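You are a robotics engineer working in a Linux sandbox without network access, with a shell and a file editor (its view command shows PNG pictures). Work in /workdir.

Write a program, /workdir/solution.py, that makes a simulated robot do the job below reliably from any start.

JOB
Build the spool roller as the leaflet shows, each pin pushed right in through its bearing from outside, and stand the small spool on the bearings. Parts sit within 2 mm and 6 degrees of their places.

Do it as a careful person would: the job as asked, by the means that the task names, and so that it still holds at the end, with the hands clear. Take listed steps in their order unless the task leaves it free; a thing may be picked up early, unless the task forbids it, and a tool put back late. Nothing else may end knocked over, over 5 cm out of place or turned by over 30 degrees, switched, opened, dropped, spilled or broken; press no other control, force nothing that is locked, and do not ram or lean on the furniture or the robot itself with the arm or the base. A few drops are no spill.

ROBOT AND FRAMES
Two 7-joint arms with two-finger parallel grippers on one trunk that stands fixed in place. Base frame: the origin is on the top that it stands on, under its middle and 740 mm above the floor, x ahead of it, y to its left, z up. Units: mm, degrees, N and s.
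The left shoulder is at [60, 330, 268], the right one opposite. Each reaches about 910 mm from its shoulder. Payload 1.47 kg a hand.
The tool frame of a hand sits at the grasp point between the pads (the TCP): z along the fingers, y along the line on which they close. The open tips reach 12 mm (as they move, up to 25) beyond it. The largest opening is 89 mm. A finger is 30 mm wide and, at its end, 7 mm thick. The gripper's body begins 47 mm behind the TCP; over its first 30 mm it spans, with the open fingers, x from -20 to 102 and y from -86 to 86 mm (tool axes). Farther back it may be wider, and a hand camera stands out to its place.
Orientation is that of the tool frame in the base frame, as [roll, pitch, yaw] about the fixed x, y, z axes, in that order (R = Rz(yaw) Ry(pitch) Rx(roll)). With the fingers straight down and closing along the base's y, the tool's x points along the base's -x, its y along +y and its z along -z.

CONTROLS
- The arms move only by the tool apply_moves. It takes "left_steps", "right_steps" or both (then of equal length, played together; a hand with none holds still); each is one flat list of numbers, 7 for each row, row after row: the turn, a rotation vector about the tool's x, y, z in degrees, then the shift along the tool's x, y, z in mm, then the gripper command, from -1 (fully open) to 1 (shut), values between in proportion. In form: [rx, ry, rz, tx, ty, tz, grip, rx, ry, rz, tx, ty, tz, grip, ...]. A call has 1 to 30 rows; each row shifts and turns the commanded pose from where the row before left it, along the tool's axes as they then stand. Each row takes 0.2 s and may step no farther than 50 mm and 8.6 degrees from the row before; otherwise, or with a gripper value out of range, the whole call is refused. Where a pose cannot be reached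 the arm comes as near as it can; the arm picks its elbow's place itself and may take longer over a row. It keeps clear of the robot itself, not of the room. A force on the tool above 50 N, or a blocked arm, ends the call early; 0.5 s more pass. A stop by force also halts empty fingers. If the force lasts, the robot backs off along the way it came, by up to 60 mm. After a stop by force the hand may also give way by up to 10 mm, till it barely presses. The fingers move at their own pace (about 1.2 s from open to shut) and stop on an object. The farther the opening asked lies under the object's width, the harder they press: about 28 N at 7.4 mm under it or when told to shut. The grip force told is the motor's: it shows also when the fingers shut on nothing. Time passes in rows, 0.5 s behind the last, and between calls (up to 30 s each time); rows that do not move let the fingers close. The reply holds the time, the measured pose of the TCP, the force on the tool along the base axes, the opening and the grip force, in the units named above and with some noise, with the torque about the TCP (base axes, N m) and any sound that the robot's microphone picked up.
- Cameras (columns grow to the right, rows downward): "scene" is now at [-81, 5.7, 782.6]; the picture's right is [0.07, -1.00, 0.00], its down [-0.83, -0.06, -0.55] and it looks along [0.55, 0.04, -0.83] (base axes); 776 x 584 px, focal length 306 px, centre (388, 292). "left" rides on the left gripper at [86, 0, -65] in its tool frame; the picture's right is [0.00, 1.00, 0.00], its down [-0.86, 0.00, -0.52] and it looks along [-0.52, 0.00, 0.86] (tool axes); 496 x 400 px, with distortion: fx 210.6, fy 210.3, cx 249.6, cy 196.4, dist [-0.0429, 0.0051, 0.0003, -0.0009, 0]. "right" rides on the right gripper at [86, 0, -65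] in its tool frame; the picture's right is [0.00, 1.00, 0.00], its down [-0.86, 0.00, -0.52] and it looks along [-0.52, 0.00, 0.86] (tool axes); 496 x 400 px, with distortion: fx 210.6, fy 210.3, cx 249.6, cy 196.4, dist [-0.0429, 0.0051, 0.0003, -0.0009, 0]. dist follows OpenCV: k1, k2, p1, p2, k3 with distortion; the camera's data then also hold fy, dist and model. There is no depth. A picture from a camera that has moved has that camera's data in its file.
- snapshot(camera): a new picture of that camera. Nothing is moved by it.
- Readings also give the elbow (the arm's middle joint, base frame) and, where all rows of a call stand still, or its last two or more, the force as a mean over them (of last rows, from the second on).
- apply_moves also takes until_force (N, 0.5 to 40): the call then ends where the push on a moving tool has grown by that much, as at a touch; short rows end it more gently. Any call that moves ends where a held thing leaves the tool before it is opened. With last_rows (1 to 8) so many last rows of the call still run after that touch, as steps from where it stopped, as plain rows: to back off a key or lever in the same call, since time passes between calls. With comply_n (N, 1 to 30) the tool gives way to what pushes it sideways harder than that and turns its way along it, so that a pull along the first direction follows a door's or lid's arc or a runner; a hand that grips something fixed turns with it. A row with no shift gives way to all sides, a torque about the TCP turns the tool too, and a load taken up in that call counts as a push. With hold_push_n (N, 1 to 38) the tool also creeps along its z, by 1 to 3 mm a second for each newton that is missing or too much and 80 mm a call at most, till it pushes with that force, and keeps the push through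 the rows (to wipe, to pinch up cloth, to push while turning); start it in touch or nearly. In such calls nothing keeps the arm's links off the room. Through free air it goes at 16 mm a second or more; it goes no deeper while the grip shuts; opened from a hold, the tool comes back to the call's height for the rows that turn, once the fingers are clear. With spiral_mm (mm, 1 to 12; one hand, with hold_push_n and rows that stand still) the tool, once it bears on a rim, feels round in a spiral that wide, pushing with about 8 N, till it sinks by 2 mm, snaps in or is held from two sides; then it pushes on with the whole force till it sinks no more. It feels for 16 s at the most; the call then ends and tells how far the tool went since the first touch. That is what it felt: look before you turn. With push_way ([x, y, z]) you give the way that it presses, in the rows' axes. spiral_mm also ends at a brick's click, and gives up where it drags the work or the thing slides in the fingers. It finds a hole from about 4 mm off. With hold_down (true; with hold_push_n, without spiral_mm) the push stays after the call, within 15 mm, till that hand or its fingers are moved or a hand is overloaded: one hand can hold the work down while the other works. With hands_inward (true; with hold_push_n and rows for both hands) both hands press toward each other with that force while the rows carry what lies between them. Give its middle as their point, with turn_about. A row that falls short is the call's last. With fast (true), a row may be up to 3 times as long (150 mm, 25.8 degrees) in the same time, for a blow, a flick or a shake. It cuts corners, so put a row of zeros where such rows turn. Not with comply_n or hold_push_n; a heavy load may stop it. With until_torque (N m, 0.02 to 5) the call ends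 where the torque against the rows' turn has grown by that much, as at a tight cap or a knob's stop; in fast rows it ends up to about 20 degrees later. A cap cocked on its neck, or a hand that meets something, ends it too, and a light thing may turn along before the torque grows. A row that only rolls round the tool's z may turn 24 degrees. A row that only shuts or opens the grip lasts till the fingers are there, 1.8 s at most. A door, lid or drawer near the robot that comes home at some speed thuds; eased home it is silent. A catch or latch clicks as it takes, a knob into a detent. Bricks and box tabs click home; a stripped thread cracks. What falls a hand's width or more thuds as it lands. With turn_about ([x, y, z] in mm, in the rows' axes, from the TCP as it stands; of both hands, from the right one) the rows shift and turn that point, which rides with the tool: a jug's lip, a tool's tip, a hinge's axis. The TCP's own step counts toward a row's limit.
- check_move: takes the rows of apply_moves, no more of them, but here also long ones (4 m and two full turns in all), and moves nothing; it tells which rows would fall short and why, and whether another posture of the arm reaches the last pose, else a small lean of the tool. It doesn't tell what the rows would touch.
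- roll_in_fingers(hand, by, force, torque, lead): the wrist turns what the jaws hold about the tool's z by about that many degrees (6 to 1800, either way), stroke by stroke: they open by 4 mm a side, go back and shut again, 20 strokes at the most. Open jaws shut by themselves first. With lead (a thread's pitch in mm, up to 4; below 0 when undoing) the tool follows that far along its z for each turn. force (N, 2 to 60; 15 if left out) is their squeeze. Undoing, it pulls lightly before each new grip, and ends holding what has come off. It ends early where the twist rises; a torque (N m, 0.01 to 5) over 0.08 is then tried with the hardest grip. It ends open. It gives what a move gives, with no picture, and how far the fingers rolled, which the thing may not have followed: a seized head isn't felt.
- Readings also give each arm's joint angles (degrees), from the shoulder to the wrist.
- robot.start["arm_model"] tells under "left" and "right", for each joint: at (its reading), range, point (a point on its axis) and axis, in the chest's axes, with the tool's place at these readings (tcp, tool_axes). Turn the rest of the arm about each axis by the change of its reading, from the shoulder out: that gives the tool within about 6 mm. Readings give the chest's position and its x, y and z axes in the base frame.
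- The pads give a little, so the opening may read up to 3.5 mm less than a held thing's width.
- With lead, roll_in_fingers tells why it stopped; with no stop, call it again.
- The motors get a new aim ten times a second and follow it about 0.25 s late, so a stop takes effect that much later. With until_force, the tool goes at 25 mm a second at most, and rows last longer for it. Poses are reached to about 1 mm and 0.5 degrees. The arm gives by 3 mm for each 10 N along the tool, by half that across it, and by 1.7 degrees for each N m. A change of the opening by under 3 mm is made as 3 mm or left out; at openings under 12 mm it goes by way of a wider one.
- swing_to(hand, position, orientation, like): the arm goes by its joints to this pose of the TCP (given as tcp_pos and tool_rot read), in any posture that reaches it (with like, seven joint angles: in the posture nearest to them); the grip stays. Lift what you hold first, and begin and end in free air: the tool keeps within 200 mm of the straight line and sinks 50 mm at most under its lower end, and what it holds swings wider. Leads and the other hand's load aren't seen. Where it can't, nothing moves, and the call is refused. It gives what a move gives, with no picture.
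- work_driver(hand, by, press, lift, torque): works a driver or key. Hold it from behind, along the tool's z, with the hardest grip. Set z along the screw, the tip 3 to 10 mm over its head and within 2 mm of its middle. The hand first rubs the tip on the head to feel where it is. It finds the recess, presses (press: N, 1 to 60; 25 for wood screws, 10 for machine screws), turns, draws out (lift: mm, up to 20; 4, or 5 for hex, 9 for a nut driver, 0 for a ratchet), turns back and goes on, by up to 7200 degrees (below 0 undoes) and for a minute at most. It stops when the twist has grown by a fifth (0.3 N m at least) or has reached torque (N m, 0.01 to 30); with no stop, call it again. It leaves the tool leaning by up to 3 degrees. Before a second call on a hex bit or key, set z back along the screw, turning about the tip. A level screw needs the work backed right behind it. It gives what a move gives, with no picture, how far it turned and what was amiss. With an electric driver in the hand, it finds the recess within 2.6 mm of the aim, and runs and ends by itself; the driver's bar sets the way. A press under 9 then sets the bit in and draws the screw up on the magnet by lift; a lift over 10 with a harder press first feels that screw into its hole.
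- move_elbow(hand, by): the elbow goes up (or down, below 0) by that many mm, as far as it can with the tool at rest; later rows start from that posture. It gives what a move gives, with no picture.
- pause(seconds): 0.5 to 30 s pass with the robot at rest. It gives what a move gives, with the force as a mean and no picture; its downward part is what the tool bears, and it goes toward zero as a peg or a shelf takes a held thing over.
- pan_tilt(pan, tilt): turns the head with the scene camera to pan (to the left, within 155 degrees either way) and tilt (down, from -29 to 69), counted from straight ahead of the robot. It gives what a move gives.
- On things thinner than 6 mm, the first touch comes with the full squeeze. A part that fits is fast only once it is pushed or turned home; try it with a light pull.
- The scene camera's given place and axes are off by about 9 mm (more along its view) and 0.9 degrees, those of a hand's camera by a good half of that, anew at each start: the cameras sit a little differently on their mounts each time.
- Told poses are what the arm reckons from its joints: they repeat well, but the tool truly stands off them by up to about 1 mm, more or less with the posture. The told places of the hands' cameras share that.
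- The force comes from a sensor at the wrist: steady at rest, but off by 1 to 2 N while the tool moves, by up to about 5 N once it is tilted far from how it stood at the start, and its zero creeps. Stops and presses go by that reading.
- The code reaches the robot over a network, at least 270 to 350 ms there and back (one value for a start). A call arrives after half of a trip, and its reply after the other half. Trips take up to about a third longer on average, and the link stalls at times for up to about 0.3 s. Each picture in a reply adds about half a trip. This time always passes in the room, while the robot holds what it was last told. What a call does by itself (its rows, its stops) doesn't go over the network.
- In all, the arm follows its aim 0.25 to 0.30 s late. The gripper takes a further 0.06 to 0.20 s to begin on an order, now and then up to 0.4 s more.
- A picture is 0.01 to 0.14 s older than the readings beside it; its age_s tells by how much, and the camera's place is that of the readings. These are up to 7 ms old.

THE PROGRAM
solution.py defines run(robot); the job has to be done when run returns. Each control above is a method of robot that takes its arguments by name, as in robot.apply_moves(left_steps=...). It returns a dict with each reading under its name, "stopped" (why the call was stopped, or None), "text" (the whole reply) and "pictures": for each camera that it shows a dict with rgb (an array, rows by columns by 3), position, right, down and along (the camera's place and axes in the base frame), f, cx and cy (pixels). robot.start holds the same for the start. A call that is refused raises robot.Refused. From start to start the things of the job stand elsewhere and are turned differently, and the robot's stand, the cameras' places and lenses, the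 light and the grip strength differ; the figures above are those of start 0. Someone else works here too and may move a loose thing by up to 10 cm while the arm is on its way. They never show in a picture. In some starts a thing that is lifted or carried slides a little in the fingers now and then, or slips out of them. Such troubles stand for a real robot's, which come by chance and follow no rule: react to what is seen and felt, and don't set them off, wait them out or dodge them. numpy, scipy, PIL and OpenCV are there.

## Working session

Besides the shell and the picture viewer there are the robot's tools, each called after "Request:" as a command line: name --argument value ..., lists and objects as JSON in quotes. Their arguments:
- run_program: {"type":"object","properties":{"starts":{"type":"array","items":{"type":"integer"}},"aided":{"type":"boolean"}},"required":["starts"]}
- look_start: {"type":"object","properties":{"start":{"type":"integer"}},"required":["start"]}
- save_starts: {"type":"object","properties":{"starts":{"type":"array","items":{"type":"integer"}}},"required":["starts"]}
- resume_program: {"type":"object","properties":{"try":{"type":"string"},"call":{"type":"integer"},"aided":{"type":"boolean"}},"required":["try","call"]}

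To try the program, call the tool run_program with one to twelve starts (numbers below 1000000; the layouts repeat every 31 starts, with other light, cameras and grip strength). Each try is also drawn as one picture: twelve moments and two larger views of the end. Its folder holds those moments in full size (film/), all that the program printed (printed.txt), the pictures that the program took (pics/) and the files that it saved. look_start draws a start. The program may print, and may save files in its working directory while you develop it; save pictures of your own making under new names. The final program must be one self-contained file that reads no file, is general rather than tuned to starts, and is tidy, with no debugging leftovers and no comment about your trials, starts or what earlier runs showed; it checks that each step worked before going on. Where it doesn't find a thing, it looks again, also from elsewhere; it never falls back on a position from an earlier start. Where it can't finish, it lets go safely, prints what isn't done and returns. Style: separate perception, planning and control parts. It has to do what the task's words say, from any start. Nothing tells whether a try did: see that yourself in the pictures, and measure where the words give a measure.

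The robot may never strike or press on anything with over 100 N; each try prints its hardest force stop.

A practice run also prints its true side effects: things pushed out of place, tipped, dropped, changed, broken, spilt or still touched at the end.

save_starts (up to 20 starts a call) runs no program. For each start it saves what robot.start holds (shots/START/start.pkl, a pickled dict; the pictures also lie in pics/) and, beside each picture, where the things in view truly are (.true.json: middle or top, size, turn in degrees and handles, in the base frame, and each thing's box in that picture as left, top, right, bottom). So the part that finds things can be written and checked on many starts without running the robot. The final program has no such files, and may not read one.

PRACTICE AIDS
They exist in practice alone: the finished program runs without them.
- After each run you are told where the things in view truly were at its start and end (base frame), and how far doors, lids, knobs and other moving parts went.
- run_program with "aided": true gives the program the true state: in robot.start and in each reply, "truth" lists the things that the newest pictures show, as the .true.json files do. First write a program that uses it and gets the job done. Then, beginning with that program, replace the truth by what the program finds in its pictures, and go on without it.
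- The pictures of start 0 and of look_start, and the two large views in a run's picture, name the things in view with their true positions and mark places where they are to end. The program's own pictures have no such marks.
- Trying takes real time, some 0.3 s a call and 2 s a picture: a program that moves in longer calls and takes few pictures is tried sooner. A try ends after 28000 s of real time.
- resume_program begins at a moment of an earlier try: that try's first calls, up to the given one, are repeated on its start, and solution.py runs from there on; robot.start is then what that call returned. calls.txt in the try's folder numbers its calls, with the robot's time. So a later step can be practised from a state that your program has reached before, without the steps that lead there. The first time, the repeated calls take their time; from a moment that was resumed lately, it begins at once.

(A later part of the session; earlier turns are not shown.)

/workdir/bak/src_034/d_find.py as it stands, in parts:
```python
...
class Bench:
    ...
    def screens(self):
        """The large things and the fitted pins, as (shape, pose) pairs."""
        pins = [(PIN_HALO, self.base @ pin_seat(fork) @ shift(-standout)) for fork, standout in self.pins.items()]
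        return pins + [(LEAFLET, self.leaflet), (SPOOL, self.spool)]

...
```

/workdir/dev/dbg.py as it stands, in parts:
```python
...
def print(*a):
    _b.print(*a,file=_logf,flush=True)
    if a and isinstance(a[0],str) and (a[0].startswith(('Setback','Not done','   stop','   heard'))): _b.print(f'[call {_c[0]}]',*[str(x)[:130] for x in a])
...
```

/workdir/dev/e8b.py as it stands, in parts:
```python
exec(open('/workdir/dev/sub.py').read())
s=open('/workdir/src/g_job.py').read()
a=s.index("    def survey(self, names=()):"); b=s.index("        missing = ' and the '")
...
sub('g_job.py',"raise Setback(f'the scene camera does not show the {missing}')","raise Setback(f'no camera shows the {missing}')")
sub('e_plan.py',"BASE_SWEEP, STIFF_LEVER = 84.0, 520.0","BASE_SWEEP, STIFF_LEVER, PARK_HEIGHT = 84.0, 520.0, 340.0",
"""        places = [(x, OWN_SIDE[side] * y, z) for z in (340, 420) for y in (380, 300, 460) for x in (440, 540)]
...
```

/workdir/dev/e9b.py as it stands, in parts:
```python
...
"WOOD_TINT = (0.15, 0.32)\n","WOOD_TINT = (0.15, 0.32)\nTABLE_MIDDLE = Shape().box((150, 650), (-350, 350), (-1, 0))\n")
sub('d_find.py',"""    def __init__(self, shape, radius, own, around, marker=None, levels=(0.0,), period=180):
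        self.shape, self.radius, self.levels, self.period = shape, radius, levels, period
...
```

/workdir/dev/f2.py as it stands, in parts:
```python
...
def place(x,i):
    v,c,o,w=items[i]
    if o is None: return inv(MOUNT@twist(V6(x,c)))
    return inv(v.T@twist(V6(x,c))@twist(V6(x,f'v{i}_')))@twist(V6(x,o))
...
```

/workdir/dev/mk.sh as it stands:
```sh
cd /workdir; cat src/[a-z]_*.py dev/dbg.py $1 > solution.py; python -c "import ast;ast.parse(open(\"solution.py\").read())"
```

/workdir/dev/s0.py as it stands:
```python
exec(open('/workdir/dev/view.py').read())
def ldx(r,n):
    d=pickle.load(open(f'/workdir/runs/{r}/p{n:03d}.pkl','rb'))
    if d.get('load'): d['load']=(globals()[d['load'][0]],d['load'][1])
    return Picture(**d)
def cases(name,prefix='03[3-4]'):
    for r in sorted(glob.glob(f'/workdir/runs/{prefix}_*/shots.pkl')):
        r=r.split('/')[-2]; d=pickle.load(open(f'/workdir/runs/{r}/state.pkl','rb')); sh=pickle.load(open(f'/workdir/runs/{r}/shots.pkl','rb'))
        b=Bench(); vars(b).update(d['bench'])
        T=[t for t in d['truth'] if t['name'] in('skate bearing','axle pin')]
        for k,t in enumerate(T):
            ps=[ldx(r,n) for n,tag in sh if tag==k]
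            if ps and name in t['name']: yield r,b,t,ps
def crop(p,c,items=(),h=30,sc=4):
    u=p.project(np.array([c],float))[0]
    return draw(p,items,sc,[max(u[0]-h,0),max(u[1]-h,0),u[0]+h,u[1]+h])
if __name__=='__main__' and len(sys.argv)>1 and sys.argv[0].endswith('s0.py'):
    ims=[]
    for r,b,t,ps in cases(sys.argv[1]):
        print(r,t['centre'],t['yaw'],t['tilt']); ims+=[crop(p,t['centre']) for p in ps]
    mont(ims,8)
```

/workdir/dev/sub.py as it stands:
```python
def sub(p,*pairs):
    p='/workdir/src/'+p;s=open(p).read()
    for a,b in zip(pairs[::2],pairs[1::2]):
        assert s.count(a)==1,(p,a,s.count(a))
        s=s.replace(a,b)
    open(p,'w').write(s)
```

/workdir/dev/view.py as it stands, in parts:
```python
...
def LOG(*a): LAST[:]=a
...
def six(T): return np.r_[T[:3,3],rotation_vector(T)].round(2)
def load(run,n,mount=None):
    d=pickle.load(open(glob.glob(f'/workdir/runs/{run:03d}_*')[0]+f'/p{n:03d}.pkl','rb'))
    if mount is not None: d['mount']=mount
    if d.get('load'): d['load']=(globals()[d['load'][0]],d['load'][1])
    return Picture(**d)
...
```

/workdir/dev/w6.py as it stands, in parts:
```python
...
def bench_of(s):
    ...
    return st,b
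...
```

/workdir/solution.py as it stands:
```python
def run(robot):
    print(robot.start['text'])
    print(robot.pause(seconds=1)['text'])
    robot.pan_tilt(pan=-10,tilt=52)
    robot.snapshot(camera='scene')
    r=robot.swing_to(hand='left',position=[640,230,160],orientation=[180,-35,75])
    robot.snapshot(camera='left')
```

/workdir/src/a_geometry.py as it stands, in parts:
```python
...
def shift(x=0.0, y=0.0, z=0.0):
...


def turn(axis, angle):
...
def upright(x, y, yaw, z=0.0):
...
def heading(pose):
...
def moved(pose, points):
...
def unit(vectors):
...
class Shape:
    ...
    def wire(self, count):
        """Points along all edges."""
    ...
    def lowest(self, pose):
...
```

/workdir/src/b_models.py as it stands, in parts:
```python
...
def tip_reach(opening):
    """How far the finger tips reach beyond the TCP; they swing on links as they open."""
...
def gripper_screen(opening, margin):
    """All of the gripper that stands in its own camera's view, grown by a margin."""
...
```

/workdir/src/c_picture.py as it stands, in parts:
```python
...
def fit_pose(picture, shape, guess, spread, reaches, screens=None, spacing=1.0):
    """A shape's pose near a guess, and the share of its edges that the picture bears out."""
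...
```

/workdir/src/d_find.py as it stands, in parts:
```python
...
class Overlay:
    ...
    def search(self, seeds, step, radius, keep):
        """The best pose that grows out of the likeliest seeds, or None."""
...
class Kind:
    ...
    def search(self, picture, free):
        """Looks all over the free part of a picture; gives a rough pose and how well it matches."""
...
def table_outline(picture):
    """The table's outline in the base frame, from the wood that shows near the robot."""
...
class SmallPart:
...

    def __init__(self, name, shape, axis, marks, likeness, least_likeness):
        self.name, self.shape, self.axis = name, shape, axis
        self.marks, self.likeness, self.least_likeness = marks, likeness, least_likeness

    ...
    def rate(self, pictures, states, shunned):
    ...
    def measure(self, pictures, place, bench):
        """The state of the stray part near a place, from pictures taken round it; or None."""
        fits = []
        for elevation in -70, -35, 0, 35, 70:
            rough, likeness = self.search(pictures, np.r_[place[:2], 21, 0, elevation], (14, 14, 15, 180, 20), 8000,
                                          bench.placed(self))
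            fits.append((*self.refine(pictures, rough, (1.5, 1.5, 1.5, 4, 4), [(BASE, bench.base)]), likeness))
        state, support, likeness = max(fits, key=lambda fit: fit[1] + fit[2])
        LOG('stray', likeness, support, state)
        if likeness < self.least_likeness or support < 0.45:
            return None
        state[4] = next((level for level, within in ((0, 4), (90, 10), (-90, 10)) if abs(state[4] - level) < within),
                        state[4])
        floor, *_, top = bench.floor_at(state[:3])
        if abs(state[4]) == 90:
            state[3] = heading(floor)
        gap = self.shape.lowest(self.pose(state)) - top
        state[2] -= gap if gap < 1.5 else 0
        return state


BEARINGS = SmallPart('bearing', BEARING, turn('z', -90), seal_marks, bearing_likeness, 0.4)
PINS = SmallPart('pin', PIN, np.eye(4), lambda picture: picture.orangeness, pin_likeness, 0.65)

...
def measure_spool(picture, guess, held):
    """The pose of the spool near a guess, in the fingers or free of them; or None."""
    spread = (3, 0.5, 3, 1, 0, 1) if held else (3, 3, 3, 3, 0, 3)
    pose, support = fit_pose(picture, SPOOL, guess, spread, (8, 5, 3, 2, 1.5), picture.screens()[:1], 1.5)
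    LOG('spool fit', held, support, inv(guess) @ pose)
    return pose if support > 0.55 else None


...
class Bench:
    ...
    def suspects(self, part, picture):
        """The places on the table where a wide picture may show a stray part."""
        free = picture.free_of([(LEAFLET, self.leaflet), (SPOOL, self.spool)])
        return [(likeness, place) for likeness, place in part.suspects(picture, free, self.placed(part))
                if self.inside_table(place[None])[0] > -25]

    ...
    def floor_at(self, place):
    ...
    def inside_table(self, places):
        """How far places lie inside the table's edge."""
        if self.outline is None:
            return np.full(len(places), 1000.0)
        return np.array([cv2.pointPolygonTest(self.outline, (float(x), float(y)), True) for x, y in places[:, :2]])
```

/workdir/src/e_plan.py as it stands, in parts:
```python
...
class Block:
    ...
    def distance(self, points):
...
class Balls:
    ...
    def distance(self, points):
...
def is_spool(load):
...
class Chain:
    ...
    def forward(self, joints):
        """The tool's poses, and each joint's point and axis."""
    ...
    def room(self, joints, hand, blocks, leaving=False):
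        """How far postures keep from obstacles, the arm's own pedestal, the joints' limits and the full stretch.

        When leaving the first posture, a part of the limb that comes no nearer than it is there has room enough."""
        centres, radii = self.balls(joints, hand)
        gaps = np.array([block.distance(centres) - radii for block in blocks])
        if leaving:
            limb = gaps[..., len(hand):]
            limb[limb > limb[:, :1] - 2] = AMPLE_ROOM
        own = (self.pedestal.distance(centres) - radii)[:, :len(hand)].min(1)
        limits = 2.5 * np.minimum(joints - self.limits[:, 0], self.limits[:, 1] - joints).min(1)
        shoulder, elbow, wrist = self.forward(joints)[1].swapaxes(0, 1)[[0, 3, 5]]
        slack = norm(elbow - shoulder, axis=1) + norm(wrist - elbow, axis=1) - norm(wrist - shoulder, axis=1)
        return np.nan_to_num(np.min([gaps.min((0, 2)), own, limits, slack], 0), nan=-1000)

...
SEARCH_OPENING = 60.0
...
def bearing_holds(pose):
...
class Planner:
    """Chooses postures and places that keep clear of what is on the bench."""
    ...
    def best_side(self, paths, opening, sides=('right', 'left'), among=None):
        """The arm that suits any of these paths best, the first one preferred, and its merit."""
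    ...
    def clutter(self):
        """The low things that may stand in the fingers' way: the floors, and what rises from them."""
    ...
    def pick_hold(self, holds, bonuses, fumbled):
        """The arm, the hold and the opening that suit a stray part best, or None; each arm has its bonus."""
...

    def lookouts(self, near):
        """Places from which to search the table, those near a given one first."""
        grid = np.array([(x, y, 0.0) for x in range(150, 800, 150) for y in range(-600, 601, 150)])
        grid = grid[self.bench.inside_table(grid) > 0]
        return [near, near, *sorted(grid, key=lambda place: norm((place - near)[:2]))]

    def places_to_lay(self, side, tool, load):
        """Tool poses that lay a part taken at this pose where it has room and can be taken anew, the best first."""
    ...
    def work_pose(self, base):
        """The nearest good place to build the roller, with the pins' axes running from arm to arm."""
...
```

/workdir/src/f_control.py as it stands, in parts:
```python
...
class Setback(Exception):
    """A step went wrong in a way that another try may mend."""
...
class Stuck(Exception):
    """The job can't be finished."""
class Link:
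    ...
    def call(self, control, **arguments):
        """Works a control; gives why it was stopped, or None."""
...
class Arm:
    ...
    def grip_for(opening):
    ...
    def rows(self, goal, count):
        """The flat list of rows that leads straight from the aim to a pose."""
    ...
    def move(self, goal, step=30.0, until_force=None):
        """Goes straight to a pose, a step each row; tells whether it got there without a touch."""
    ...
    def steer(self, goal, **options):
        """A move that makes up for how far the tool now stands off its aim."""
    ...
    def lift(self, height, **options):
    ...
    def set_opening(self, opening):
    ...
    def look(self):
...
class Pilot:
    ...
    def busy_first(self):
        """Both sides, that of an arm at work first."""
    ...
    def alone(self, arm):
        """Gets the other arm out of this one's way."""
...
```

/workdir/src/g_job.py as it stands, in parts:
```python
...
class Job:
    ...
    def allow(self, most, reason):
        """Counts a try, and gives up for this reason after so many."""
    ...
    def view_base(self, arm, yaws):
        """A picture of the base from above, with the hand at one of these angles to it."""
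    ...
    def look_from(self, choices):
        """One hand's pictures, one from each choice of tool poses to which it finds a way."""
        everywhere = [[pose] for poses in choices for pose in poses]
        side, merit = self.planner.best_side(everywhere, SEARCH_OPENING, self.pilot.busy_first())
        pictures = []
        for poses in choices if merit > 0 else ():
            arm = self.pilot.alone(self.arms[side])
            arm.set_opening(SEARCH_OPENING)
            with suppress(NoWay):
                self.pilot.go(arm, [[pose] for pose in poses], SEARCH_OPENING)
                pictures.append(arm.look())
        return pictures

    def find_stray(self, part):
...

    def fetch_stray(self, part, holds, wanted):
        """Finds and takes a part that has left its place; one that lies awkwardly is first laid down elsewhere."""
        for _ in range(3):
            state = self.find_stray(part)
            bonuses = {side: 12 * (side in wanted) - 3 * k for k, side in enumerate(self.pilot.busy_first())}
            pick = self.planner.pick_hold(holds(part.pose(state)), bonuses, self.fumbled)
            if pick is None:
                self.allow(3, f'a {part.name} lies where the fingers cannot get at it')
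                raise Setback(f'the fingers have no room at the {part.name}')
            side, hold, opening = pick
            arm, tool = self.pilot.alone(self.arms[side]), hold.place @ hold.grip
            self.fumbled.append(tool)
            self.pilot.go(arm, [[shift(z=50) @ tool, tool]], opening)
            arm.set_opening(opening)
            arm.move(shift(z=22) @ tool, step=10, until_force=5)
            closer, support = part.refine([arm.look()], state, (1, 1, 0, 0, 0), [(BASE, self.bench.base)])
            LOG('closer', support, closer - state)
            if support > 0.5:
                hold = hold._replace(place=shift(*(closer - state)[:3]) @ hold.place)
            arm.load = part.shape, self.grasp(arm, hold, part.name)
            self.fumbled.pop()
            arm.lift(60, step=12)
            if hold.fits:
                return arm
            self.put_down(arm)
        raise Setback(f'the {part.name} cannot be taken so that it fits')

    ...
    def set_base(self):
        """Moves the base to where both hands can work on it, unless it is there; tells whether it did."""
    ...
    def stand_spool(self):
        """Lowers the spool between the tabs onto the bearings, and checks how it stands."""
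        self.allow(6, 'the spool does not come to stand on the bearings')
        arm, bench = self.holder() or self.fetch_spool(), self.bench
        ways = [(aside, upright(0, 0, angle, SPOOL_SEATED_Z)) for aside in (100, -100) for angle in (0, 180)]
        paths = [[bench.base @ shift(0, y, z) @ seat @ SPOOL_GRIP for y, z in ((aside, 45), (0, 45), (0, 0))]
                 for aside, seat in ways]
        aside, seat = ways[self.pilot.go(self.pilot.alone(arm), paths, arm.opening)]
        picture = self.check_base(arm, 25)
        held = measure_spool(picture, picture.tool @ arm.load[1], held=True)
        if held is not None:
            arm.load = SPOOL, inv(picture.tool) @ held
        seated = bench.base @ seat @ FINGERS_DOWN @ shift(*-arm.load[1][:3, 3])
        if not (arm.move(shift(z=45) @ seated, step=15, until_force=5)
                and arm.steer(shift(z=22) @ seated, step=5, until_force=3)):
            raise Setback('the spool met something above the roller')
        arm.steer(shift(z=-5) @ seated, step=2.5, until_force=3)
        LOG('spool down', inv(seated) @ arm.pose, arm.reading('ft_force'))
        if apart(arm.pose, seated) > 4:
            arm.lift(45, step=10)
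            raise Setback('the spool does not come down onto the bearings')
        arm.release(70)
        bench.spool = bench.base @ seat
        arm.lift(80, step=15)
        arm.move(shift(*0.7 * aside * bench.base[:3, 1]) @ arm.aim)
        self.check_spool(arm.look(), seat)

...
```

```bash
cd /workdir; cat dev/sub.py; cat src/a_geometry.py | sed -n 1,166p | grep -n "def \|^class \|^import\|^from"; sed -n '/^def fit_pose/,/^$/p' src/c_picture.py; sed -n '/def wire/,/^$/p;/def lowest/,/^$/p' src/a_geometry.py; python - <<'EOF'
exec(open('/workdir/dev/s0.py').read().split("if __name__")[0])
import glob
for r in ('044_start2','044_start4','044_start1','044_start5','044_start13','044_start9'):
    p=ldx(r,2); o=table_outline(p)
    print(r, cv2.approxPolyDP(o[:,None],25,True)[:,0].round().tolist())
EOF
```

```text
def sub(p,*pairs):
    p='/workdir/src/'+p;s=open(p).read()
    for a,b in zip(pairs[::2],pairs[1::2]):
        assert s.count(a)==1,(p,a,s.count(a))
        s=s.replace(a,b)
    open(p,'w').write(s)
6:import itertools
7:from collections import Counter, namedtuple
8:from contextlib import contextmanager, suppress
9:from functools import cached_property
11:import cv2
12:import numpy as np
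13:from numpy.linalg import inv, norm
14:from scipy.spatial.transform import Rotation
21:def frame(position=(0, 0, 0), rotation=None):
29:def shift(x=0.0, y=0.0, z=0.0):
33:def turn(axis, angle):
37:def twist(six):
42:def rotation_vector(pose):
46:def upright(x, y, yaw, z=0.0):
50:def heading(pose):
54:def wrap(angle, period=360.0):
58:def moved(pose, points):
62:def apart(a, b):
67:def unit(vectors):
74:class Shape:
77:    def __init__(self):
81:    def loft(self, a, b, edges='abs'):
86:        def outward(normal, point):
102:    def prism(self, outline, axis, start, end, edges='abs', mirror=(1, 1, 1)):
105:    def box(self, xs, ys, zs, edges='abs'):
108:    def mark(self, loop, normal):
114:    def wire(self, count):
118:    def lowest(self, pose):
121:    def hides(self, eye, points):
129:    def edge_points(self, eye, spacing, outline_only=False):
149:def arc(x, y, radius, start, end, count):
154:def circle(x, y, radius, count, phase=0.0):
158:def rectangle(xs, ys):
162:def ring(outline, axis, level):
def fit_pose(picture, shape, guess, spread, reaches, screens=None, spacing=1.0):
    """A shape's pose near a guess, and the share of its edges that the picture bears out."""
    start = inv(picture.pose) @ guess
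    sighting = Sighting(picture, shape, lambda v: start @ twist(v),
                        picture.screens() if screens is None else screens, spacing)
    pose = guess @ twist(fit_edges([sighting], spread, reaches))
    return pose, (sighting.support if sighting.expected >= 25 else 0.0)

    def wire(self, count):
        """Points along all edges."""
        return np.linspace(self.edges[:, 0], self.edges[:, 1], count).reshape(-1, 3)

    def lowest(self, pose):
        return float(moved(pose, np.vstack(self.corners))[:, 2].min())

044_start2 [[685.0, 631.0], [-90.0, 630.0], [-87.0, -547.0], [618.0, -539.0]]
044_start4 [[724.0, -568.0], [704.0, 625.0], [-78.0, 617.0], [-80.0, -554.0]]
044_start1 [[857.0, 516.0], [505.0, 859.0], [423.0, 857.0], [1.0, 522.0], [-197.0, 179.0], [-194.0, -149.0], [-18.0, -325.0], [301.0, -463.0], [978.0, 210.0]]
044_start5 [[689.0, 539.0], [-100.0, 561.0], [-165.0, -218.0], [-106.0, -637.0], [680.0, -640.0]]
044_start13 [[732.0, -639.0], [725.0, 577.0], [-87.0, 565.0], [-76.0, -634.0]]
044_start9 [[923.0, 383.0], [468.0, 831.0], [396.0, 833.0], [-14.0, 511.0], [-158.0, 223.0], [-156.0, -206.0], [-34.0, -329.0], [264.0, -479.0], [935.0, 197.0], [963.0, 262.0]]
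```

```bash
cd /workdir; cp -r src bak/src_044; python - <<'EOF'
exec(open('dev/sub.py').read())
sub('e_plan.py',
'''        """How far postures keep from obstacles, the arm's own pedestal, the joints' limits and the full stretch.

''','''        """How far postures keep from obstacles, the table, the arm's pedestal, the joints' limits and the full stretch.

''',
'''        own = (self.pedestal.distance(centres) - radii)[:, :len(hand)].min(1)
''','''        own = (self.pedestal.distance(centres) - radii)[:, :len(hand)].min(1)
        height = (centres[..., 2] - radii)[:, len(hand):].min(1) - TAB_TOP
''',
"np.min([gaps.min((0, 2)), own, limits, slack], 0)","np.min([gaps.min((0, 2)), height, own, limits, slack], 0)",
'''        grid = np.array([(x, y, 0.0) for x in range(150, 800, 150) for y in range(-600, 601, 150)])
        grid = grid[self.bench.inside_table(grid) > 0]
''','''        grid = np.array([(x, y, 0.0) for x in range(150, 800, 150) for y in range(-600, 601, 150)])
        grid = grid[self.bench.inside_table(grid) > 70]
''',
'''    def lookouts(self, near):
''','''    def pick_stroke(self, shape, pose):
        """The tool's poses at both ends of a stroke of the shut fingers that pushes a part into the open; or None."""
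        floors, walls = self.clutter()
        ground, *_, level = self.bench.floor_at(pose[:3, 3])
        top, tips, strokes = -shape.lowest(turn('x', 180) @ pose), gripper_screen(0, 0).wire(10), []
        for yaw in heading(ground) + np.arange(0, 360, 45):
            way = upright(*pose[:2, 3], yaw)
            course = moved(way, [(x, 0, pose[2, 3]) for x in range(0, 41, 4)])
            gaps = np.min([wall.distance(course) for wall in walls], 0)
            behind = -shape.lowest(turn('y', -90) @ inv(way) @ pose)
            for aside, z, (spin, half) in itertools.product(range(-3, 4), np.linspace(level + 1.5, top - 3, 7),
                                                            ((0, 15), (90, 7)) if gaps.min() > 3 else ()):
                tools = [way @ upright(x - behind - half, aside, spin, z + tip_reach(0)) @ FINGERS_DOWN
                         for x in range(-4, 41, 11)]
                points = np.vstack([moved(tool, tips) for tool in tools])
                room = min(block.distance(points).min() for block in floors + walls)
                if room > 0.6:
                    strokes.append((4 * min(room, 2) + min(gaps[-1], 25) / 2 - z / 2 - abs(aside) / 2, tools[::4]))
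        LOG('strokes', len(strokes))
        return max(strokes, key=lambda stroke: stroke[0])[1] if strokes else None

    def lookouts(self, near):
''')
sub('d_find.py',
'''    pose, support = fit_pose(picture, SPOOL, guess, spread, (8, 5, 3, 2, 1.5), picture.screens()[:1], 1.5)
''','''    fits = [fit_pose(picture, SPOOL, shift(z=-slide) @ guess, spread, (8, 5, 3, 2, 1.5), picture.screens()[:1], 1.5)
            for slide in (range(0, 45, 7) if held else [0])]
    pose, support = max(fits, key=lambda fit: fit[1])
''',
"likeness, least_likeness):","likeness, least_fit):",
"self.marks, self.likeness, self.least_likeness = marks, likeness, least_likeness","self.marks, self.likeness, self.least_fit = marks, likeness, least_fit",
"if likeness < self.least_likeness or support < 0.45:","if likeness + support < self.least_fit:",
"bearing_likeness, 0.4)","bearing_likeness, 0.95)",
"pin_likeness, 0.65)","pin_likeness, 1.25)",
"if self.inside_table(place[None])[0] > -25]","if self.inside_table(place[None])[0] > 20]",
)
sub('g_job.py',
'''        """One hand's pictures, one from each choice of tool poses to which it finds a way."""
        everywhere = [[pose] for poses in choices for pose in poses]
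        side, merit = self.planner.best_side(everywhere, SEARCH_OPENING, self.pilot.busy_first())
        pictures = []
        for poses in choices if merit > 0 else ():
            arm = self.pilot.alone(self.arms[side])
            arm.set_opening(SEARCH_OPENING)
            with suppress(NoWay):
                self.pilot.go(arm, [[pose] for pose in poses], SEARCH_OPENING)
                pictures.append(arm.look())
        return pictures
''','''        """One hand's pictures, one from each choice of tool poses to which it finds a way over the table."""
        choices = [[[pose] for pose in poses if self.bench.inside_table([(pose @ CAMERA_MOUNT)[:3, 3]])[0] > 0]
                   for poses in choices]
        if not any(choices):
            return []
        side, merit = self.planner.best_side(sum(choices, []), SEARCH_OPENING, self.pilot.busy_first())
        pictures = []
        for paths in filter(None, choices) if merit > 0 else ():
            arm = self.pilot.alone(self.arms[side])
            arm.set_opening(SEARCH_OPENING)
            with suppress(NoWay):
                self.pilot.go(arm, paths, SEARCH_OPENING)
                pictures.append(arm.look())
        return pictures
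''',
'''                self.allow(3, f'a {part.name} lies where the fingers cannot get at it')
                raise Setback(f'the fingers have no room at the {part.name}')
''','''                self.allow(4, f'a {part.name} lies where the fingers cannot get at it')
                self.nudge(part, state)
                raise Setback(f'the fingers had no room at the {part.name}')
''',
'''    def fetch_stray(self, part, holds, wanted):
''','''    def nudge(self, part, state):
        """Pushes a part out of a tight spot with the shut fingers, where they have room for that."""
        stroke = self.planner.pick_stroke(part.shape, part.pose(state))
        if stroke is None:
            return
        paths = [[shift(z=50) @ start, start, end] for start, end in zip(*map(both_ways, stroke))]
        arm = self.pilot.alone(self.arms[self.planner.best_side(paths, 0, self.pilot.busy_first())[0]])
        _, start, end = paths[self.pilot.go(arm, paths, arm.opening)]
        arm.set_opening(0)
        if arm.move(shift(z=22) @ start, step=10, until_force=4) and arm.steer(start, step=4, until_force=3):
            arm.steer(end, step=4, until_force=5)
            self.bench.lost_at = state[:3] + (arm.pose - start)[:3, 3]
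        arm.lift(50, step=10)

    def fetch_stray(self, part, holds, wanted):
''',
'''        ways = [(aside, upright(0, 0, angle, SPOOL_SEATED_Z)) for aside in (100, -100) for angle in (0, 180)]
''','''        near = np.copysign(100, (inv(bench.base) @ arm.pose)[1, 3])
        ways = [(aside, upright(0, 0, angle, SPOOL_SEATED_Z)) for aside in (near, -near) for angle in (0, 180)]
''',
'''        if held is not None:
            arm.load = SPOOL, inv(picture.tool) @ held
        seated = bench.base @ seat @ FINGERS_DOWN @ shift(*-arm.load[1][:3, 3])
''','''        if held is None:
            arm.makeshift = True
            raise Setback('the spool does not sit in the fingers as it was taken')
        arm.load = SPOOL, inv(picture.tool) @ held
        seated = bench.base @ seat @ FINGERS_DOWN @ shift(*-arm.load[1][:3, 3])
        arm.lift((seated - arm.pose)[2, 3] + 45, step=10)
''')
sub('d_find.py',"for x, y in places[:, :2]])","for x, y, _ in places])")
EOF
cat dev/w6.py | head -30; cat dev/s0.py | head -30
```

```text
exec(open('/workdir/dev/view.py').read())
import json,time
def bench_of(s):
    st=pickle.load(open(f'/workdir/shots/{s}/start.pkl','rb')); T={}
    for c in ('left','right','scene'):
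        for t in json.load(open(f'/workdir/shots/{s}/pics/000_{c}.true.json'))['things']: T[t['name']]=t
    b=Bench(); b.survey(Picture(st['pictures']['scene']),['leaflet','tray'])
    P=lambda n,z=0: upright(*T[n]['centre'][:2],T[n]['yaw'],z)
    b.base=P('roller base'); b.spool=P('small spool',75.5); b.spool_tray=P('small spool'); b.tray=P('roller parts tray') if b.tray is None else b.tray
    return st,b
if sys.argv[0].endswith('w6.py'):
  for s in map(int,sys.argv[1:]) if len(sys.argv)>1 else range(31):
    try: st,b=bench_of(s)
    except Exception as e: print(s,'x',e); continue
    pl=Planner(st,b); t=time.time(); g,m=pl.work_pose(b.base)
    lev=max(FORK_X-(inv(g)@np.r_[pl.chains[sd].points[0],1])[0] for sd in OWN_SIDE)
    print(s,b.base[:2,3],'->',six(g)[[0,1,5]],f'merit {m:.0f} lever {lev:.0f} room {m+max(lev-STIFF_LEVER,0)/6:.0f} {time.time()-t:.1f}s',None if b.leaflet is None else six(b.leaflet)[[0,1,5]].round())
exec(open('/workdir/dev/view.py').read())
def ldx(r,n):
    d=pickle.load(open(f'/workdir/runs/{r}/p{n:03d}.pkl','rb'))
    if d.get('load'): d['load']=(globals()[d['load'][0]],d['load'][1])
    return Picture(**d)
def cases(name,prefix='03[3-4]'):
    for r in sorted(glob.glob(f'/workdir/runs/{prefix}_*/shots.pkl')):
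        r=r.split('/')[-2]; d=pickle.load(open(f'/workdir/runs/{r}/state.pkl','rb')); sh=pickle.load(open(f'/workdir/runs/{r}/shots.pkl','rb'))
        b=Bench(); vars(b).update(d['bench'])
        T=[t for t in d['truth'] if t['name'] in('skate bearing','axle pin')]
        for k,t in enumerate(T):
            ps=[ldx(r,n) for n,tag in sh if tag==k]
            if ps and name in t['name']: yield r,b,t,ps
def crop(p,c,items=(),h=30,sc=4):
    u=p.project(np.array([c],float))[0]
    return draw(p,items,sc,[max(u[0]-h,0),max(u[1]-h,0),u[0]+h,u[1]+h])
if __name__=='__main__' and len(sys.argv)>1 and sys.argv[0].endswith('s0.py'):
    ims=[]
    for r,b,t,ps in cases(sys.argv[1]):
        print(r,t['centre'],t['yaw'],t['tilt']); ims+=[crop(p,t['centre']) for p in ps]
    mont(ims,8)
```

```bash
cd /workdir; sed -n 1,12p dev/view.py; cat > dev/t46.py <<'EOF'
exec(open('/workdir/dev/s0.py').read().split("if __name__")[0])
exec(open('/workdir/dev/w6.py').read().split("if sys.argv[0]")[0].split('\n',1)[1])
def LOG(*a): pass
for r,n in (('044_start4',101),('044_start4',103),('044_start4',105),('044_start1',80),('044_start3',129),('044_start5',108)):
    p=ldx(r,n); t=time.time(); h=measure_spool(p,p.tool@p.load[1],True); print(r,n,None if h is None else (inv(p.tool)@h)[:3,3].round(1),round(time.time()-t,1))
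st,b=bench_of(2); b.base=upright(499,21,0); b.bearings={(1,-1),(-1,1),(-1,-1)}
pl=Planner(st,b); t=time.time()
s=pl.pick_stroke(BEARING,BEARINGS.pose([539.7,19.8,20.2,92.3,32.1])); print([six(x) for x in s] if s else None,time.time()-t)
for s in range(31):
    try: st,b=bench_of(s)
    except Exception as e: continue
    if b.leaflet is None: continue
    pl=Planner(st,b); b.base,_=pl.work_pose(b.base)
    flat=BEARINGS.pose([*b.tray[:2,3],7.5,0,90]); out=[]
    h=[h for h in bearing_holds(flat) if not h.fits and h.cost==0 and (h.place@h.grip)[2,2]<-0.99][0]
    for side in OWN_SIDE:
        tool=h.place@h.grip; load=(BEARING,inv(h.grip))
        g=pl.places_to_lay(side,tool,load)[0]; at=(g@load[1])[:3,3]
        pk=pl.pick_hold(bearing_holds(BEARINGS.pose([*at[:2],3.5,0,90])),{'left':0,'right':0},[])
        T=pk[1].place@pk[1].grip; m,q=pl.rate(pk[0],[[T]],30); q=q[0,m[0].argmax(),0]
        out.append(f"{at[:2].round()} {pk[0]} fits {pk[1].fits} m {m.max():.0f} j6 {q[5]:.0f}")
    print(s,*out,sep=' | ')
EOF
python dev/t46.py
```

```text
import glob,sys,pickle
for _f in sorted(glob.glob('/workdir/src/[a-z]_*.py')): exec(open(_f).read())
def LOG(*a): LAST[:]=a
LAST=[]
np.set_printoptions(precision=2,suppress=True,linewidth=170)
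def six(T): return np.r_[T[:3,3],rotation_vector(T)].round(2)
def load(run,n,mount=None):
    d=pickle.load(open(glob.glob(f'/workdir/runs/{run:03d}_*')[0]+f'/p{n:03d}.pkl','rb'))
    if mount is not None: d['mount']=mount
    if d.get('load'): d['load']=(globals()[d['load'][0]],d['load'][1])
    return Picture(**d)
def draw(p,items=(),sc=3,box=None,gamma=1):
044_start4 101 [-0.6 -0.1 81. ] 0.2
044_start4 103 [-0.7 -0.2 80.9] 0.2
044_start4 105 [-0.7 -0.2 80.8] 0.2
044_start1 80 [ 0.7 -0.  45.8] 0.2
044_start3 129 [ 0.4  0.1 45.2] 0.2
044_start5 108 [ 0.3  0.  45.7] 0.2
[array([509.59,  20.8 ,  48.22, 180.  ,   0.  ,   0.  ]), array([553.59,  20.8 ,  48.22, 180.  ,   0.  ,   0.  ])] 0.6647012233734131
0 | [480. 245.] left fits True m 21 j6 54 | [445. 245.] left fits True m 16 j6 56
1 | [ 515. -140.] left fits True m 30 j6 69 | [ 515. -140.] left fits True m 30 j6 69
2 | [585. 210.] left fits True m 30 j6 64 | [375. 175.] left fits True m 14 j6 120
3 | [620.  35.] right fits True m 30 j6 52 | [620.  35.] right fits True m 30 j6 52
4 | [620. 175.] left fits True m 28 j6 58 | [ 620. -105.] left fits True m 27 j6 64
5 | [585.  35.] left fits True m 30 j6 59 | [585.  35.] left fits True m 30 j6 59
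6 | [620.  35.] left fits True m 27 j6 62 | [620.  35.] left fits True m 27 j6 62
7 | [620.  35.] left fits True m 27 j6 76 | [620.  35.] left fits True m 27 j6 76
8 | [620.  35.] left fits True m 27 j6 62 | [620.  35.] left fits True m 27 j6 62
9 | [ 480. -105.] left fits True m 25 j6 92 | [ 480. -105.] left fits True m 25 j6 92
10 | [620. -35.] left fits True m 28 j6 61 | [620. -35.] left fits True m 28 j6 61
12 | [585.   0.] left fits True m 28 j6 63 | [585.  -0.] left fits True m 28 j6 63
13 | [655.  70.] left fits True m 30 j6 52 | [375.  70.] left fits True m 16 j6 109
14 | [445. 210.] left fits True m 24 j6 58 | [445. 210.] left fits True m 24 j6 58
15 | [585. 175.] left fits True m 16 j6 58 | [375. 175.] left fits True m 26 j6 92
16 | [410.  35.] left fits True m 25 j6 101 | [410.  35.] left fits True m 25 j6 101
17 | [620. -35.] left fits True m 28 j6 77 | [620. -35.] left fits True m 28 j6 77
18 | [620. 140.] left fits True m 17 j6 55 | [655. -70.] left fits True m 18 j6 71
19 | [655.  35.] left fits True m 24 j6 81 | [655.  35.] left fits True m 24 j6 81
20 | [585. 105.] left fits True m 24 j6 59 | [585. 105.] left fits True m 24 j6 59
21 | [620. 105.] left fits True m 21 j6 55 | [375.  -0.] left fits True m 28 j6 103
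22 | [620. -35.] left fits True m 16 j6 70 | [620. -70.] left fits True m 14 j6 67
23 | [655.  35.] left fits True m 30 j6 52 | [ 655. -210.] left fits True m 30 j6 47
24 | [585.  70.] left fits True m 30 j6 59 | [585.  70.] left fits True m 30 j6 59
25 | [655.  35.] left fits True m 25 j6 77 | [655.  35.] left fits True m 25 j6 77
26 | [620. 210.] left fits True m 28 j6 57 | [410. 210.] left fits True m 14 j6 93
27 | [585. 175.] left fits True m 20 j6 65 | [305. 315.] left fits True m 25 j6 114
28 | [620. 210.] left fits True m 27 j6 57 | [410. 210.] left fits True m 27 j6 115
29 | [620.  35.] left fits True m 28 j6 72 | [620.  35.] left fits True m 28 j6 72
30 | [585.  35.] left fits True m 30 j6 59 | [585.  35.] left fits True m 30 j6 59
```

```bash
cd /workdir; cat > dev/inj2.py <<'EOF'

# practice only: lets the spool go during its carry, to see how it lands
def _spool_test():
    old_swing=Arm.swing
    def swing(self,goal,joints):
        if is_spool(self.load):
            rng=np.random.default_rng(int(abs(goal[0,3])*100))
            q=self.joints+(joints-self.joints)*rng.uniform(0.1,1.0)
            T=J[0].planner.chains[self.side].forward(q[None])[0][0]
            old_swing(self,T,q)
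            way=unit(goal[:3,3]-T[:3,3]+1e-3); self.grip=self.grip_for(60)
            self.link.call('apply_moves',**{f'{self.side}_steps':self.rows(shift(*way*90)@self.aim,4)})
            print('Setback injected spool drop',T[:3,3].round())
            self.link.call('pause',seconds=8); self.aim=self.pose; self.load=None; self.lift(80)
            raise Stuck('test over')
        return old_swing(self,goal,joints)
    Arm.swing=swing
    def inspect(self):
        self.view_base(self.pilot.alone(self.arms['right']),(0,180)); J.append(self); self.set_base(); self.stand_spool()
    Job.inspect=inspect
J=[]
_spool_test()
EOF
sh dev/mk.sh dev/inj2.py
```

```text
(no output)
```

Request:
run_program --starts '[0,2,3,5,6,9]' --aided true

```text
start 0: the program ran to its end; ended at 125 s after 59 calls; force stops 0; side effects: none; picture: runs/046_start0/film.png
truly, at the start (base frame, mm): roller base middle [445.0, 103.0, 22.0], turned 48.0 degrees; skate bearing middle [144.0, -148.0, 21.0], turned 51.0 degrees; axle pin middle [217.0, -208.0, 11.0], turned 51.0 degrees; skate bearing middle [179.0, -104.0, 21.0], turned 51.0 degrees; axle pin middle [253.0, -164.0, 11.0], turned 51.0 degrees; skate bearing middle [214.0, -61.0, 21.0], turned 51.0 degrees; axle pin middle [280.0, -114.0, 11.0], turned 51.0 degrees; skate bearing middle [250.0, -17.0, 21.0], turned 51.0 degrees; axle pin middle [316.0, -71.0, 11.0], turned 51.0 degrees; small spool middle [659.0, 259.0, 76.0], turned 21.0 degrees; leaflet middle [223.0, 274.0, 133.0], turned 51.0 degrees; roller parts tray middle [235.0, -114.0, 9.0], turned 51.0 degrees
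truly, at the end (base frame, mm): roller base middle [415.0, 79.0, 22.0], turned 0.0 degrees; skate bearing middle [144.0, -148.0, 21.0], turned 51.0 degrees; axle pin middle [217.0, -208.0, 11.0], turned 51.0 degrees; skate bearing middle [179.0, -104.0, 21.0], turned 51.0 degrees; axle pin middle [253.0, -164.0, 11.0], turned 51.0 degrees; skate bearing middle [214.0, -61.0, 21.0], turned 51.0 degrees; axle pin middle [280.0, -114.0, 11.0], turned 51.0 degrees; skate bearing middle [250.0, -17.0, 21.0], turned 51.0 degrees; axle pin middle [316.0, -71.0, 11.0], turned 51.0 degrees; small spool middle [520.0, 419.0, 23.0], turned -40.0 degrees; small spool tray middle [659.0, 259.0, 8.0], turned 21.0 degrees; leaflet middle [221.0, 275.0, 133.0], turned 51.0 degrees
[call 54]    heard 54 heard: thud
[call 54] Setback injected spool drop [609. 249. 219.]
[call 56] Not done: test over. 4 bearings, 4 pins and the spool are not in place.

start 2: the program ran to its end; ended at 122 s after 56 calls; force stops 0; side effects: none; picture: runs/046_start2/film.png
truly, at the start (base frame, mm): roller base middle [499.0, 46.0, 22.0], turned 98.0 degrees; skate bearing middle [424.0, -319.0, 21.0], turned 100.0 degrees; axle pin middle [517.0, -302.0, 11.0], turned 100.0 degrees; skate bearing middle [414.0, -264.0, 21.0], turned 100.0 degrees; axle pin middle [507.0, -247.0, 11.0], turned 100.0 degrees; skate bearing middle [404.0, -209.0, 21.0], turned 100.0 degrees; axle pin middle [487.0, -194.0, 11.0], turned 100.0 degrees; skate bearing middle [394.0, -154.0, 21.0], turned 100.0 degrees; axle pin middle [477.0, -138.0, 11.0], turned 100.0 degrees; small spool middle [452.0, 358.0, 76.0], turned 89.0 degrees; roller parts tray middle [458.0, -227.0, 9.0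], turned 100.0 degrees; leaflet middle [203.0, 36.0, 133.0], turned 95.0 degrees; small spool tray middle [452.0, 358.0, 8.0], turned 89.0 degrees
truly, at the end (base frame, mm): roller base middle [498.0, 45.0, 22.0], turned 180.0 degrees; skate bearing middle [424.0, -319.0, 21.0], turned 100.0 degrees; axle pin middle [517.0, -302.0, 11.0], turned 100.0 degrees; skate bearing middle [414.0, -264.0, 21.0], turned 100.0 degrees; axle pin middle [507.0, -247.0, 11.0], turned 100.0 degrees; skate bearing middle [404.0, -209.0, 21.0], turned 100.0 degrees; axle pin middle [487.0, -194.0, 11.0], turned 100.0 degrees; skate bearing middle [394.0, -154.0, 21.0], turned 100.0 degrees; axle pin middle [477.0, -138.0, 11.0], turned 100.0 degrees; small spool middle [484.0, 175.0, 23.0], turned 20.0 degrees; small spool tray middle [452.0, 357.0, 8.0], turned 89.0 degrees; roller parts tray middle [458.0, -227.0, 9.0], turned 100.0 degrees
[call 51]    heard 51 heard: thud
[call 51] Setback injected spool drop [482. 311. 229.]
[call 53] Not done: test over. 4 bearings, 4 pins and the spool are not in place.

start 3: the program ran to its end; ended at 121 s after 55 calls; force stops 0; side effects: none; picture: runs/046_start3/film.png
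truly, at the start (base frame, mm): roller base middle [446.0, 80.0, 22.0], turned 87.0 degrees; skate bearing middle [398.0, -295.0, 21.0], turned 88.0 degrees; axle pin middle [493.0, -298.0, 11.0], turned 88.0 degrees; skate bearing middle [400.0, -239.0, 21.0], turned 88.0 degrees; axle pin middle [495.0, -243.0, 11.0], turned 88.0 degrees; skate bearing middle [403.0, -183.0, 21.0], turned 88.0 degrees; axle pin middle [488.0, -186.0, 11.0], turned 88.0 degrees; skate bearing middle [405.0, -127.0, 21.0], turned 88.0 degrees; axle pin middle [490.0, -130.0, 11.0], turned 88.0 degrees; small spool middle [483.0, 303.0, 76.0], turned 120.0 degrees; leaflet middle [217.0, 31.0, 133.0], turned 91.0 degrees; small spool tray middle [483.0, 303.0, 8.0], turned 120.0 degrees; roller parts tray middle [451.0, -213.0, 9.0], turned 88.0 degrees
truly, at the end (base frame, mm): roller base middle [446.0, 30.0, 22.0], turned 15.0 degrees; skate bearing middle [398.0, -295.0, 21.0], turned 88.0 degrees; axle pin middle [493.0, -298.0, 11.0], turned 88.0 degrees; skate bearing middle [400.0, -239.0, 21.0], turned 88.0 degrees; axle pin middle [495.0, -243.0, 11.0], turned 88.0 degrees; skate bearing middle [403.0, -183.0, 21.0], turned 88.0 degrees; axle pin middle [488.0, -186.0, 11.0], turned 88.0 degrees; skate bearing middle [405.0, -127.0, 21.0], turned 88.0 degrees; axle pin middle [490.0, -130.0, 11.0], turned 88.0 degrees; small spool middle [358.0, 256.0, 28.0], turned 104.0 degrees; small spool tray middle [485.0, 303.0, 8.0], turned 120.0 degrees; roller parts tray middle [451.0, -213.0, 9.0], turned 88.0 degrees
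[call 50]    heard 50 heard: thud
[call 50] Setback injected spool drop [478. 268. 228.]
[call 52] Not done: test over. 4 bearings, 4 pins and the spool are not in place.

start 5: the program ran to its end; ended at 158 s after 75 calls; force stops 0; side effects: none; picture: runs/046_start5/film.png
truly, at the start (base frame, mm): roller base middle [472.0, -70.0, 22.0], turned 87.0 degrees; skate bearing middle [400.0, -406.0, 21.0], turned 90.0 degrees; axle pin middle [495.0, -405.0, 11.0], turned 90.0 degrees; skate bearing middle [399.0, -350.0, 21.0], turned 90.0 degrees; axle pin middle [494.0, -349.0, 11.0], turned 90.0 degrees; skate bearing middle [399.0, -294.0, 21.0], turned 90.0 degrees; axle pin middle [484.0, -294.0, 11.0], turned 90.0 degrees; skate bearing middle [398.0, -238.0, 21.0], turned 90.0 degrees; axle pin middle [483.0, -238.0, 11.0], turned 90.0 degrees; small spool middle [474.0, 215.0, 76.0], turned 54.0 degrees; roller parts tray middle [449.0, -322.0, 9.0], turned 90.0 degrees; leaflet middle [181.0, -31.0, 133.0], turned 90.0 degrees; small spool tray middle [474.0, 215.0, 8.0], turned 54.0 degrees
truly, at the end (base frame, mm): roller base middle [476.0, -82.0, 22.0], turned 48.0 degrees; skate bearing middle [400.0, -406.0, 21.0], turned 90.0 degrees; axle pin middle [495.0, -405.0, 11.0], turned 90.0 degrees; skate bearing middle [399.0, -350.0, 21.0], turned 90.0 degrees; axle pin middle [494.0, -349.0, 11.0], turned 90.0 degrees; skate bearing middle [399.0, -294.0, 21.0], turned 90.0 degrees; axle pin middle [484.0, -294.0, 11.0], turned 90.0 degrees; skate bearing middle [398.0, -238.0, 21.0], turned 90.0 degrees; axle pin middle [483.0, -238.0, 11.0], turned 90.0 degrees; small spool middle [415.0, 6.0, 40.0], turned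 56.0 degrees; small spool tray middle [474.0, 216.0, 8.0], turned 54.0 degrees; roller parts tray middle [449.0, -322.0, 9.0], turned 90.0 degrees
[call 70]    heard 70 heard: thud
[call 70] Setback injected spool drop [452. 105. 229.]
[call 72] Not done: test over. 4 bearings, 4 pins and the spool are not in place.

start 6: the program ran to its end; ended at 120 s after 58 calls; force stops 0; side effects: none; picture: runs/046_start6/film.png
truly, at the start (base frame, mm): roller base middle [443.0, 53.0, 22.0], turned 61.0 degrees; skate bearing middle [147.0, -137.0, 21.0], turned 46.0 degrees; axle pin middle [215.0, -203.0, 11.0], turned 46.0 degrees; skate bearing middle [186.0, -97.0, 21.0], turned 46.0 degrees; axle pin middle [254.0, -163.0, 11.0], turned 46.0 degrees; skate bearing middle [225.0, -57.0, 21.0], turned 46.0 degrees; axle pin middle [286.0, -116.0, 11.0], turned 46.0 degrees; skate bearing middle [264.0, -16.0, 21.0], turned 46.0 degrees; axle pin middle [325.0, -75.0, 11.0], turned 46.0 degrees; small spool middle [638.0, 256.0, 76.0], turned 59.0 degrees; small spool tray middle [638.0, 256.0, 8.0], turned 59.0 degrees; leaflet middle [233.0, 262.0, 133.0], turned 46.0 degrees; roller parts tray middle [242.0, -111.0, 9.0], turned 46.0 degrees
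truly, at the end (base frame, mm): roller base middle [442.0, 53.0, 22.0], turned 15.0 degrees; skate bearing middle [147.0, -137.0, 21.0], turned 46.0 degrees; axle pin middle [215.0, -203.0, 11.0], turned 46.0 degrees; skate bearing middle [186.0, -97.0, 21.0], turned 46.0 degrees; axle pin middle [254.0, -163.0, 11.0], turned 46.0 degrees; skate bearing middle [225.0, -57.0, 21.0], turned 46.0 degrees; axle pin middle [286.0, -116.0, 11.0], turned 46.0 degrees; skate bearing middle [264.0, -16.0, 21.0], turned 46.0 degrees; axle pin middle [325.0, -75.0, 11.0], turned 46.0 degrees; small spool middle [587.0, 53.0, 28.0], turned 26.0 degrees; small spool tray middle [639.0, 255.0, 8.0], turned 59.0 degrees; leaflet middle [233.0, 262.0, 133.0], turned 46.0 degrees
[call 53]    heard 53 heard: thud
[call 53] Setback injected spool drop [486. 167. 233.]
[call 55] Not done: test over. 4 bearings, 4 pins and the spool are not in place.

start 9: the program ran to its end; ended at 123 s after 56 calls; force stops 0; side effects: none; picture: runs/046_start9/film.png
truly, at the start (base frame, mm): roller base middle [411.0, 70.0, 22.0], turned 68.0 degrees; skate bearing middle [144.0, -151.0, 21.0], turned 38.0 degrees; axle pin middle [203.0, -226.0, 11.0], turned 38.0 degrees; skate bearing middle [188.0, -117.0, 21.0], turned 38.0 degrees; axle pin middle [247.0, -192.0, 11.0], turned 38.0 degrees; skate bearing middle [232.0, -82.0, 21.0], turned 38.0 degrees; axle pin middle [284.0, -149.0, 11.0], turned 38.0 degrees; skate bearing middle [276.0, -48.0, 21.0], turned 38.0 degrees; axle pin middle [329.0, -115.0, 11.0], turned 38.0 degrees; small spool middle [661.0, 231.0, 76.0], turned 35.0 degrees; leaflet middle [274.0, 238.0, 133.0], turned 78.0 degrees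; roller parts tray middle [241.0, -139.0, 9.0], turned 38.0 degrees; small spool tray middle [661.0, 231.0, 8.0], turned 35.0 degrees
truly, at the end (base frame, mm): roller base middle [441.0, 20.0, 22.0], turned 0.0 degrees; skate bearing middle [144.0, -151.0, 21.0], turned 38.0 degrees; axle pin middle [203.0, -226.0, 11.0], turned 38.0 degrees; skate bearing middle [188.0, -117.0, 21.0], turned 38.0 degrees; axle pin middle [247.0, -192.0, 11.0], turned 38.0 degrees; skate bearing middle [232.0, -82.0, 21.0], turned 38.0 degrees; axle pin middle [284.0, -149.0, 11.0], turned 38.0 degrees; skate bearing middle [276.0, -48.0, 21.0], turned 38.0 degrees; axle pin middle [329.0, -115.0, 11.0], turned 38.0 degrees; small spool middle [576.0, 15.0, 28.0], turned -17.0 degrees; leaflet middle [274.0, 238.0, 133.0], turned 78.0 degrees; small spool tray middle [661.0, 231.0, 8.0], turned 35.0 degrees
[call 51]    heard 51 heard: thud
[call 51] Setback injected spool drop [501. 135. 238.]
[call 53] Not done: test over. 4 bearings, 4 pins and the spool are not in place.
```

```bash
cd /workdir; python - <<'EOF'
import re,glob,os
tot=0;rows=[]
for f in sorted(glob.glob('runs/0[34]*/log.txt')):
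    if f[5:8] in ('045','046','042'): continue
    L=open(f).read().split('\n'); cur=None; ev=[]; inj=False; sp=[]; pins=[]
    if not any('== stand_spool' in l for l in L) and len(L)<300: continue
    tot+=1
    for l in L:
        if l.startswith('== fetch_bearing') or l.startswith('== fit_bearing'): cur='B'
        if l.startswith('== fetch_pin') or l.startswith('== fit_pin'): cur='P'
        if l.startswith('== stand_spool'): cur='S'
        if 'injected' in l: inj=True; continue
        if l.startswith('Setback') and ('lost what' in l or 'left the tool' in l):
            if not inj: ev.append(cur)
            inj=False
        m=re.search(r'spool fit True ([\d.]+) \[(.*)\]',l)
        if m: sp.append((float(m[1]),float(m[2].split()[2])))
        m=re.search(r'held pin [\d.]+ \[(.*)\]',l)
        if m:
            v=[float(x) for x in m[1].split()]
            if abs(v[2])>2 or abs(v[4])>5: pins.append((v[2],v[4]))
    if ev or pins or any(z<-1 for _,z in sp): rows.append((f[5:-8],''.join(ev),pins[:3],sp[:1]))
print(tot)
for r in rows: print(*r)
EOF
```

```text
59
030_start12 B [] []
030_start14 B [] []
030_start6  [(-3.36, -1.8), (0.42, -5.02)] []
030_start8  [(-2.82, -0.59), (-2.44, -1.23)] []
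030_start9 P [(0.33, 5.44), (0.46, 5.61), (-0.45, 6.27)] []
037_start47  [] [(0.87, -3.61)]
039_start35 B [] [(0.84, 1.27)]
039_start59 BBB [] []
039_start60 B [] [(0.89, 1.46)]
039_start61 P [] [(0.79, 1.83)]
039_start84 B [] [(0.85, 1.27)]
039_start87 B [] [(0.92, -3.68)]
041_start33  [(3.25, 3.0)] [(0.84, -5.73)]
043_start0 B [] [(0.81, 1.52)]
044_start12 BBBBP [] [(0.83, 1.63)]
044_start4 B [(0.5, 24.5)] [(0.33, -3.38)]
```

```bash
cd /workdir; ls shots | tr '\n' ' '; python - <<'EOF'
import json,cv2,numpy as np,glob
ims=[]
for s in (11,42,73,104,135):
    f=glob.glob(f'/workdir/shots/{s}/pics/000_scene.png')
    if not f: continue
    T=json.load(open(f[0].replace('.png','.true.json')))['things']
    print(s,[(t['name'],t['centre'],t['yaw'],t['tilt']) for t in T if t['name'] in('leaflet','roller base','roller parts tray','small spool')])
    a=cv2.imread(f[0])[150:500,150:630]; ims.append(cv2.resize(a,None,fx=1.5,fy=1.5,interpolation=cv2.INTER_CUBIC))
cv2.imwrite('/workdir/pics/m.png',np.hstack(ims[:2]))
EOF
```

```text
0 1 10 104 11 12 13 14 15 16 17 18 19 2 20 21 22 23 24 25 26 27 28 29 3 30 4 42 5 6 7 73 8 9 11 [('small spool', [617.0, 252.0, 76.0], 67.0, 90), ('leaflet', [507.0, -38.0, 76.0], 136.0, 99), ('roller parts tray', [233.0, -141.0, 9.0], 45.0, 0)]
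42 [('small spool', [617.0, 252.0, 76.0], 67.0, 90), ('leaflet', [508.0, -33.0, 76.0], 135.0, 99), ('roller parts tray', [233.0, -141.0, 9.0], 45.0, 0)]
73 [('small spool', [617.0, 252.0, 76.0], 67.0, 90), ('leaflet', [508.0, -33.0, 76.0], 135.0, 99), ('roller parts tray', [233.0, -141.0, 9.0], 45.0, 0)]
104 [('small spool', [617.0, 252.0, 76.0], 67.0, 90), ('leaflet', [507.0, -38.0, 76.0], 136.0, 99), ('roller parts tray', [233.0, -141.0, 9.0], 45.0, 0)]
```

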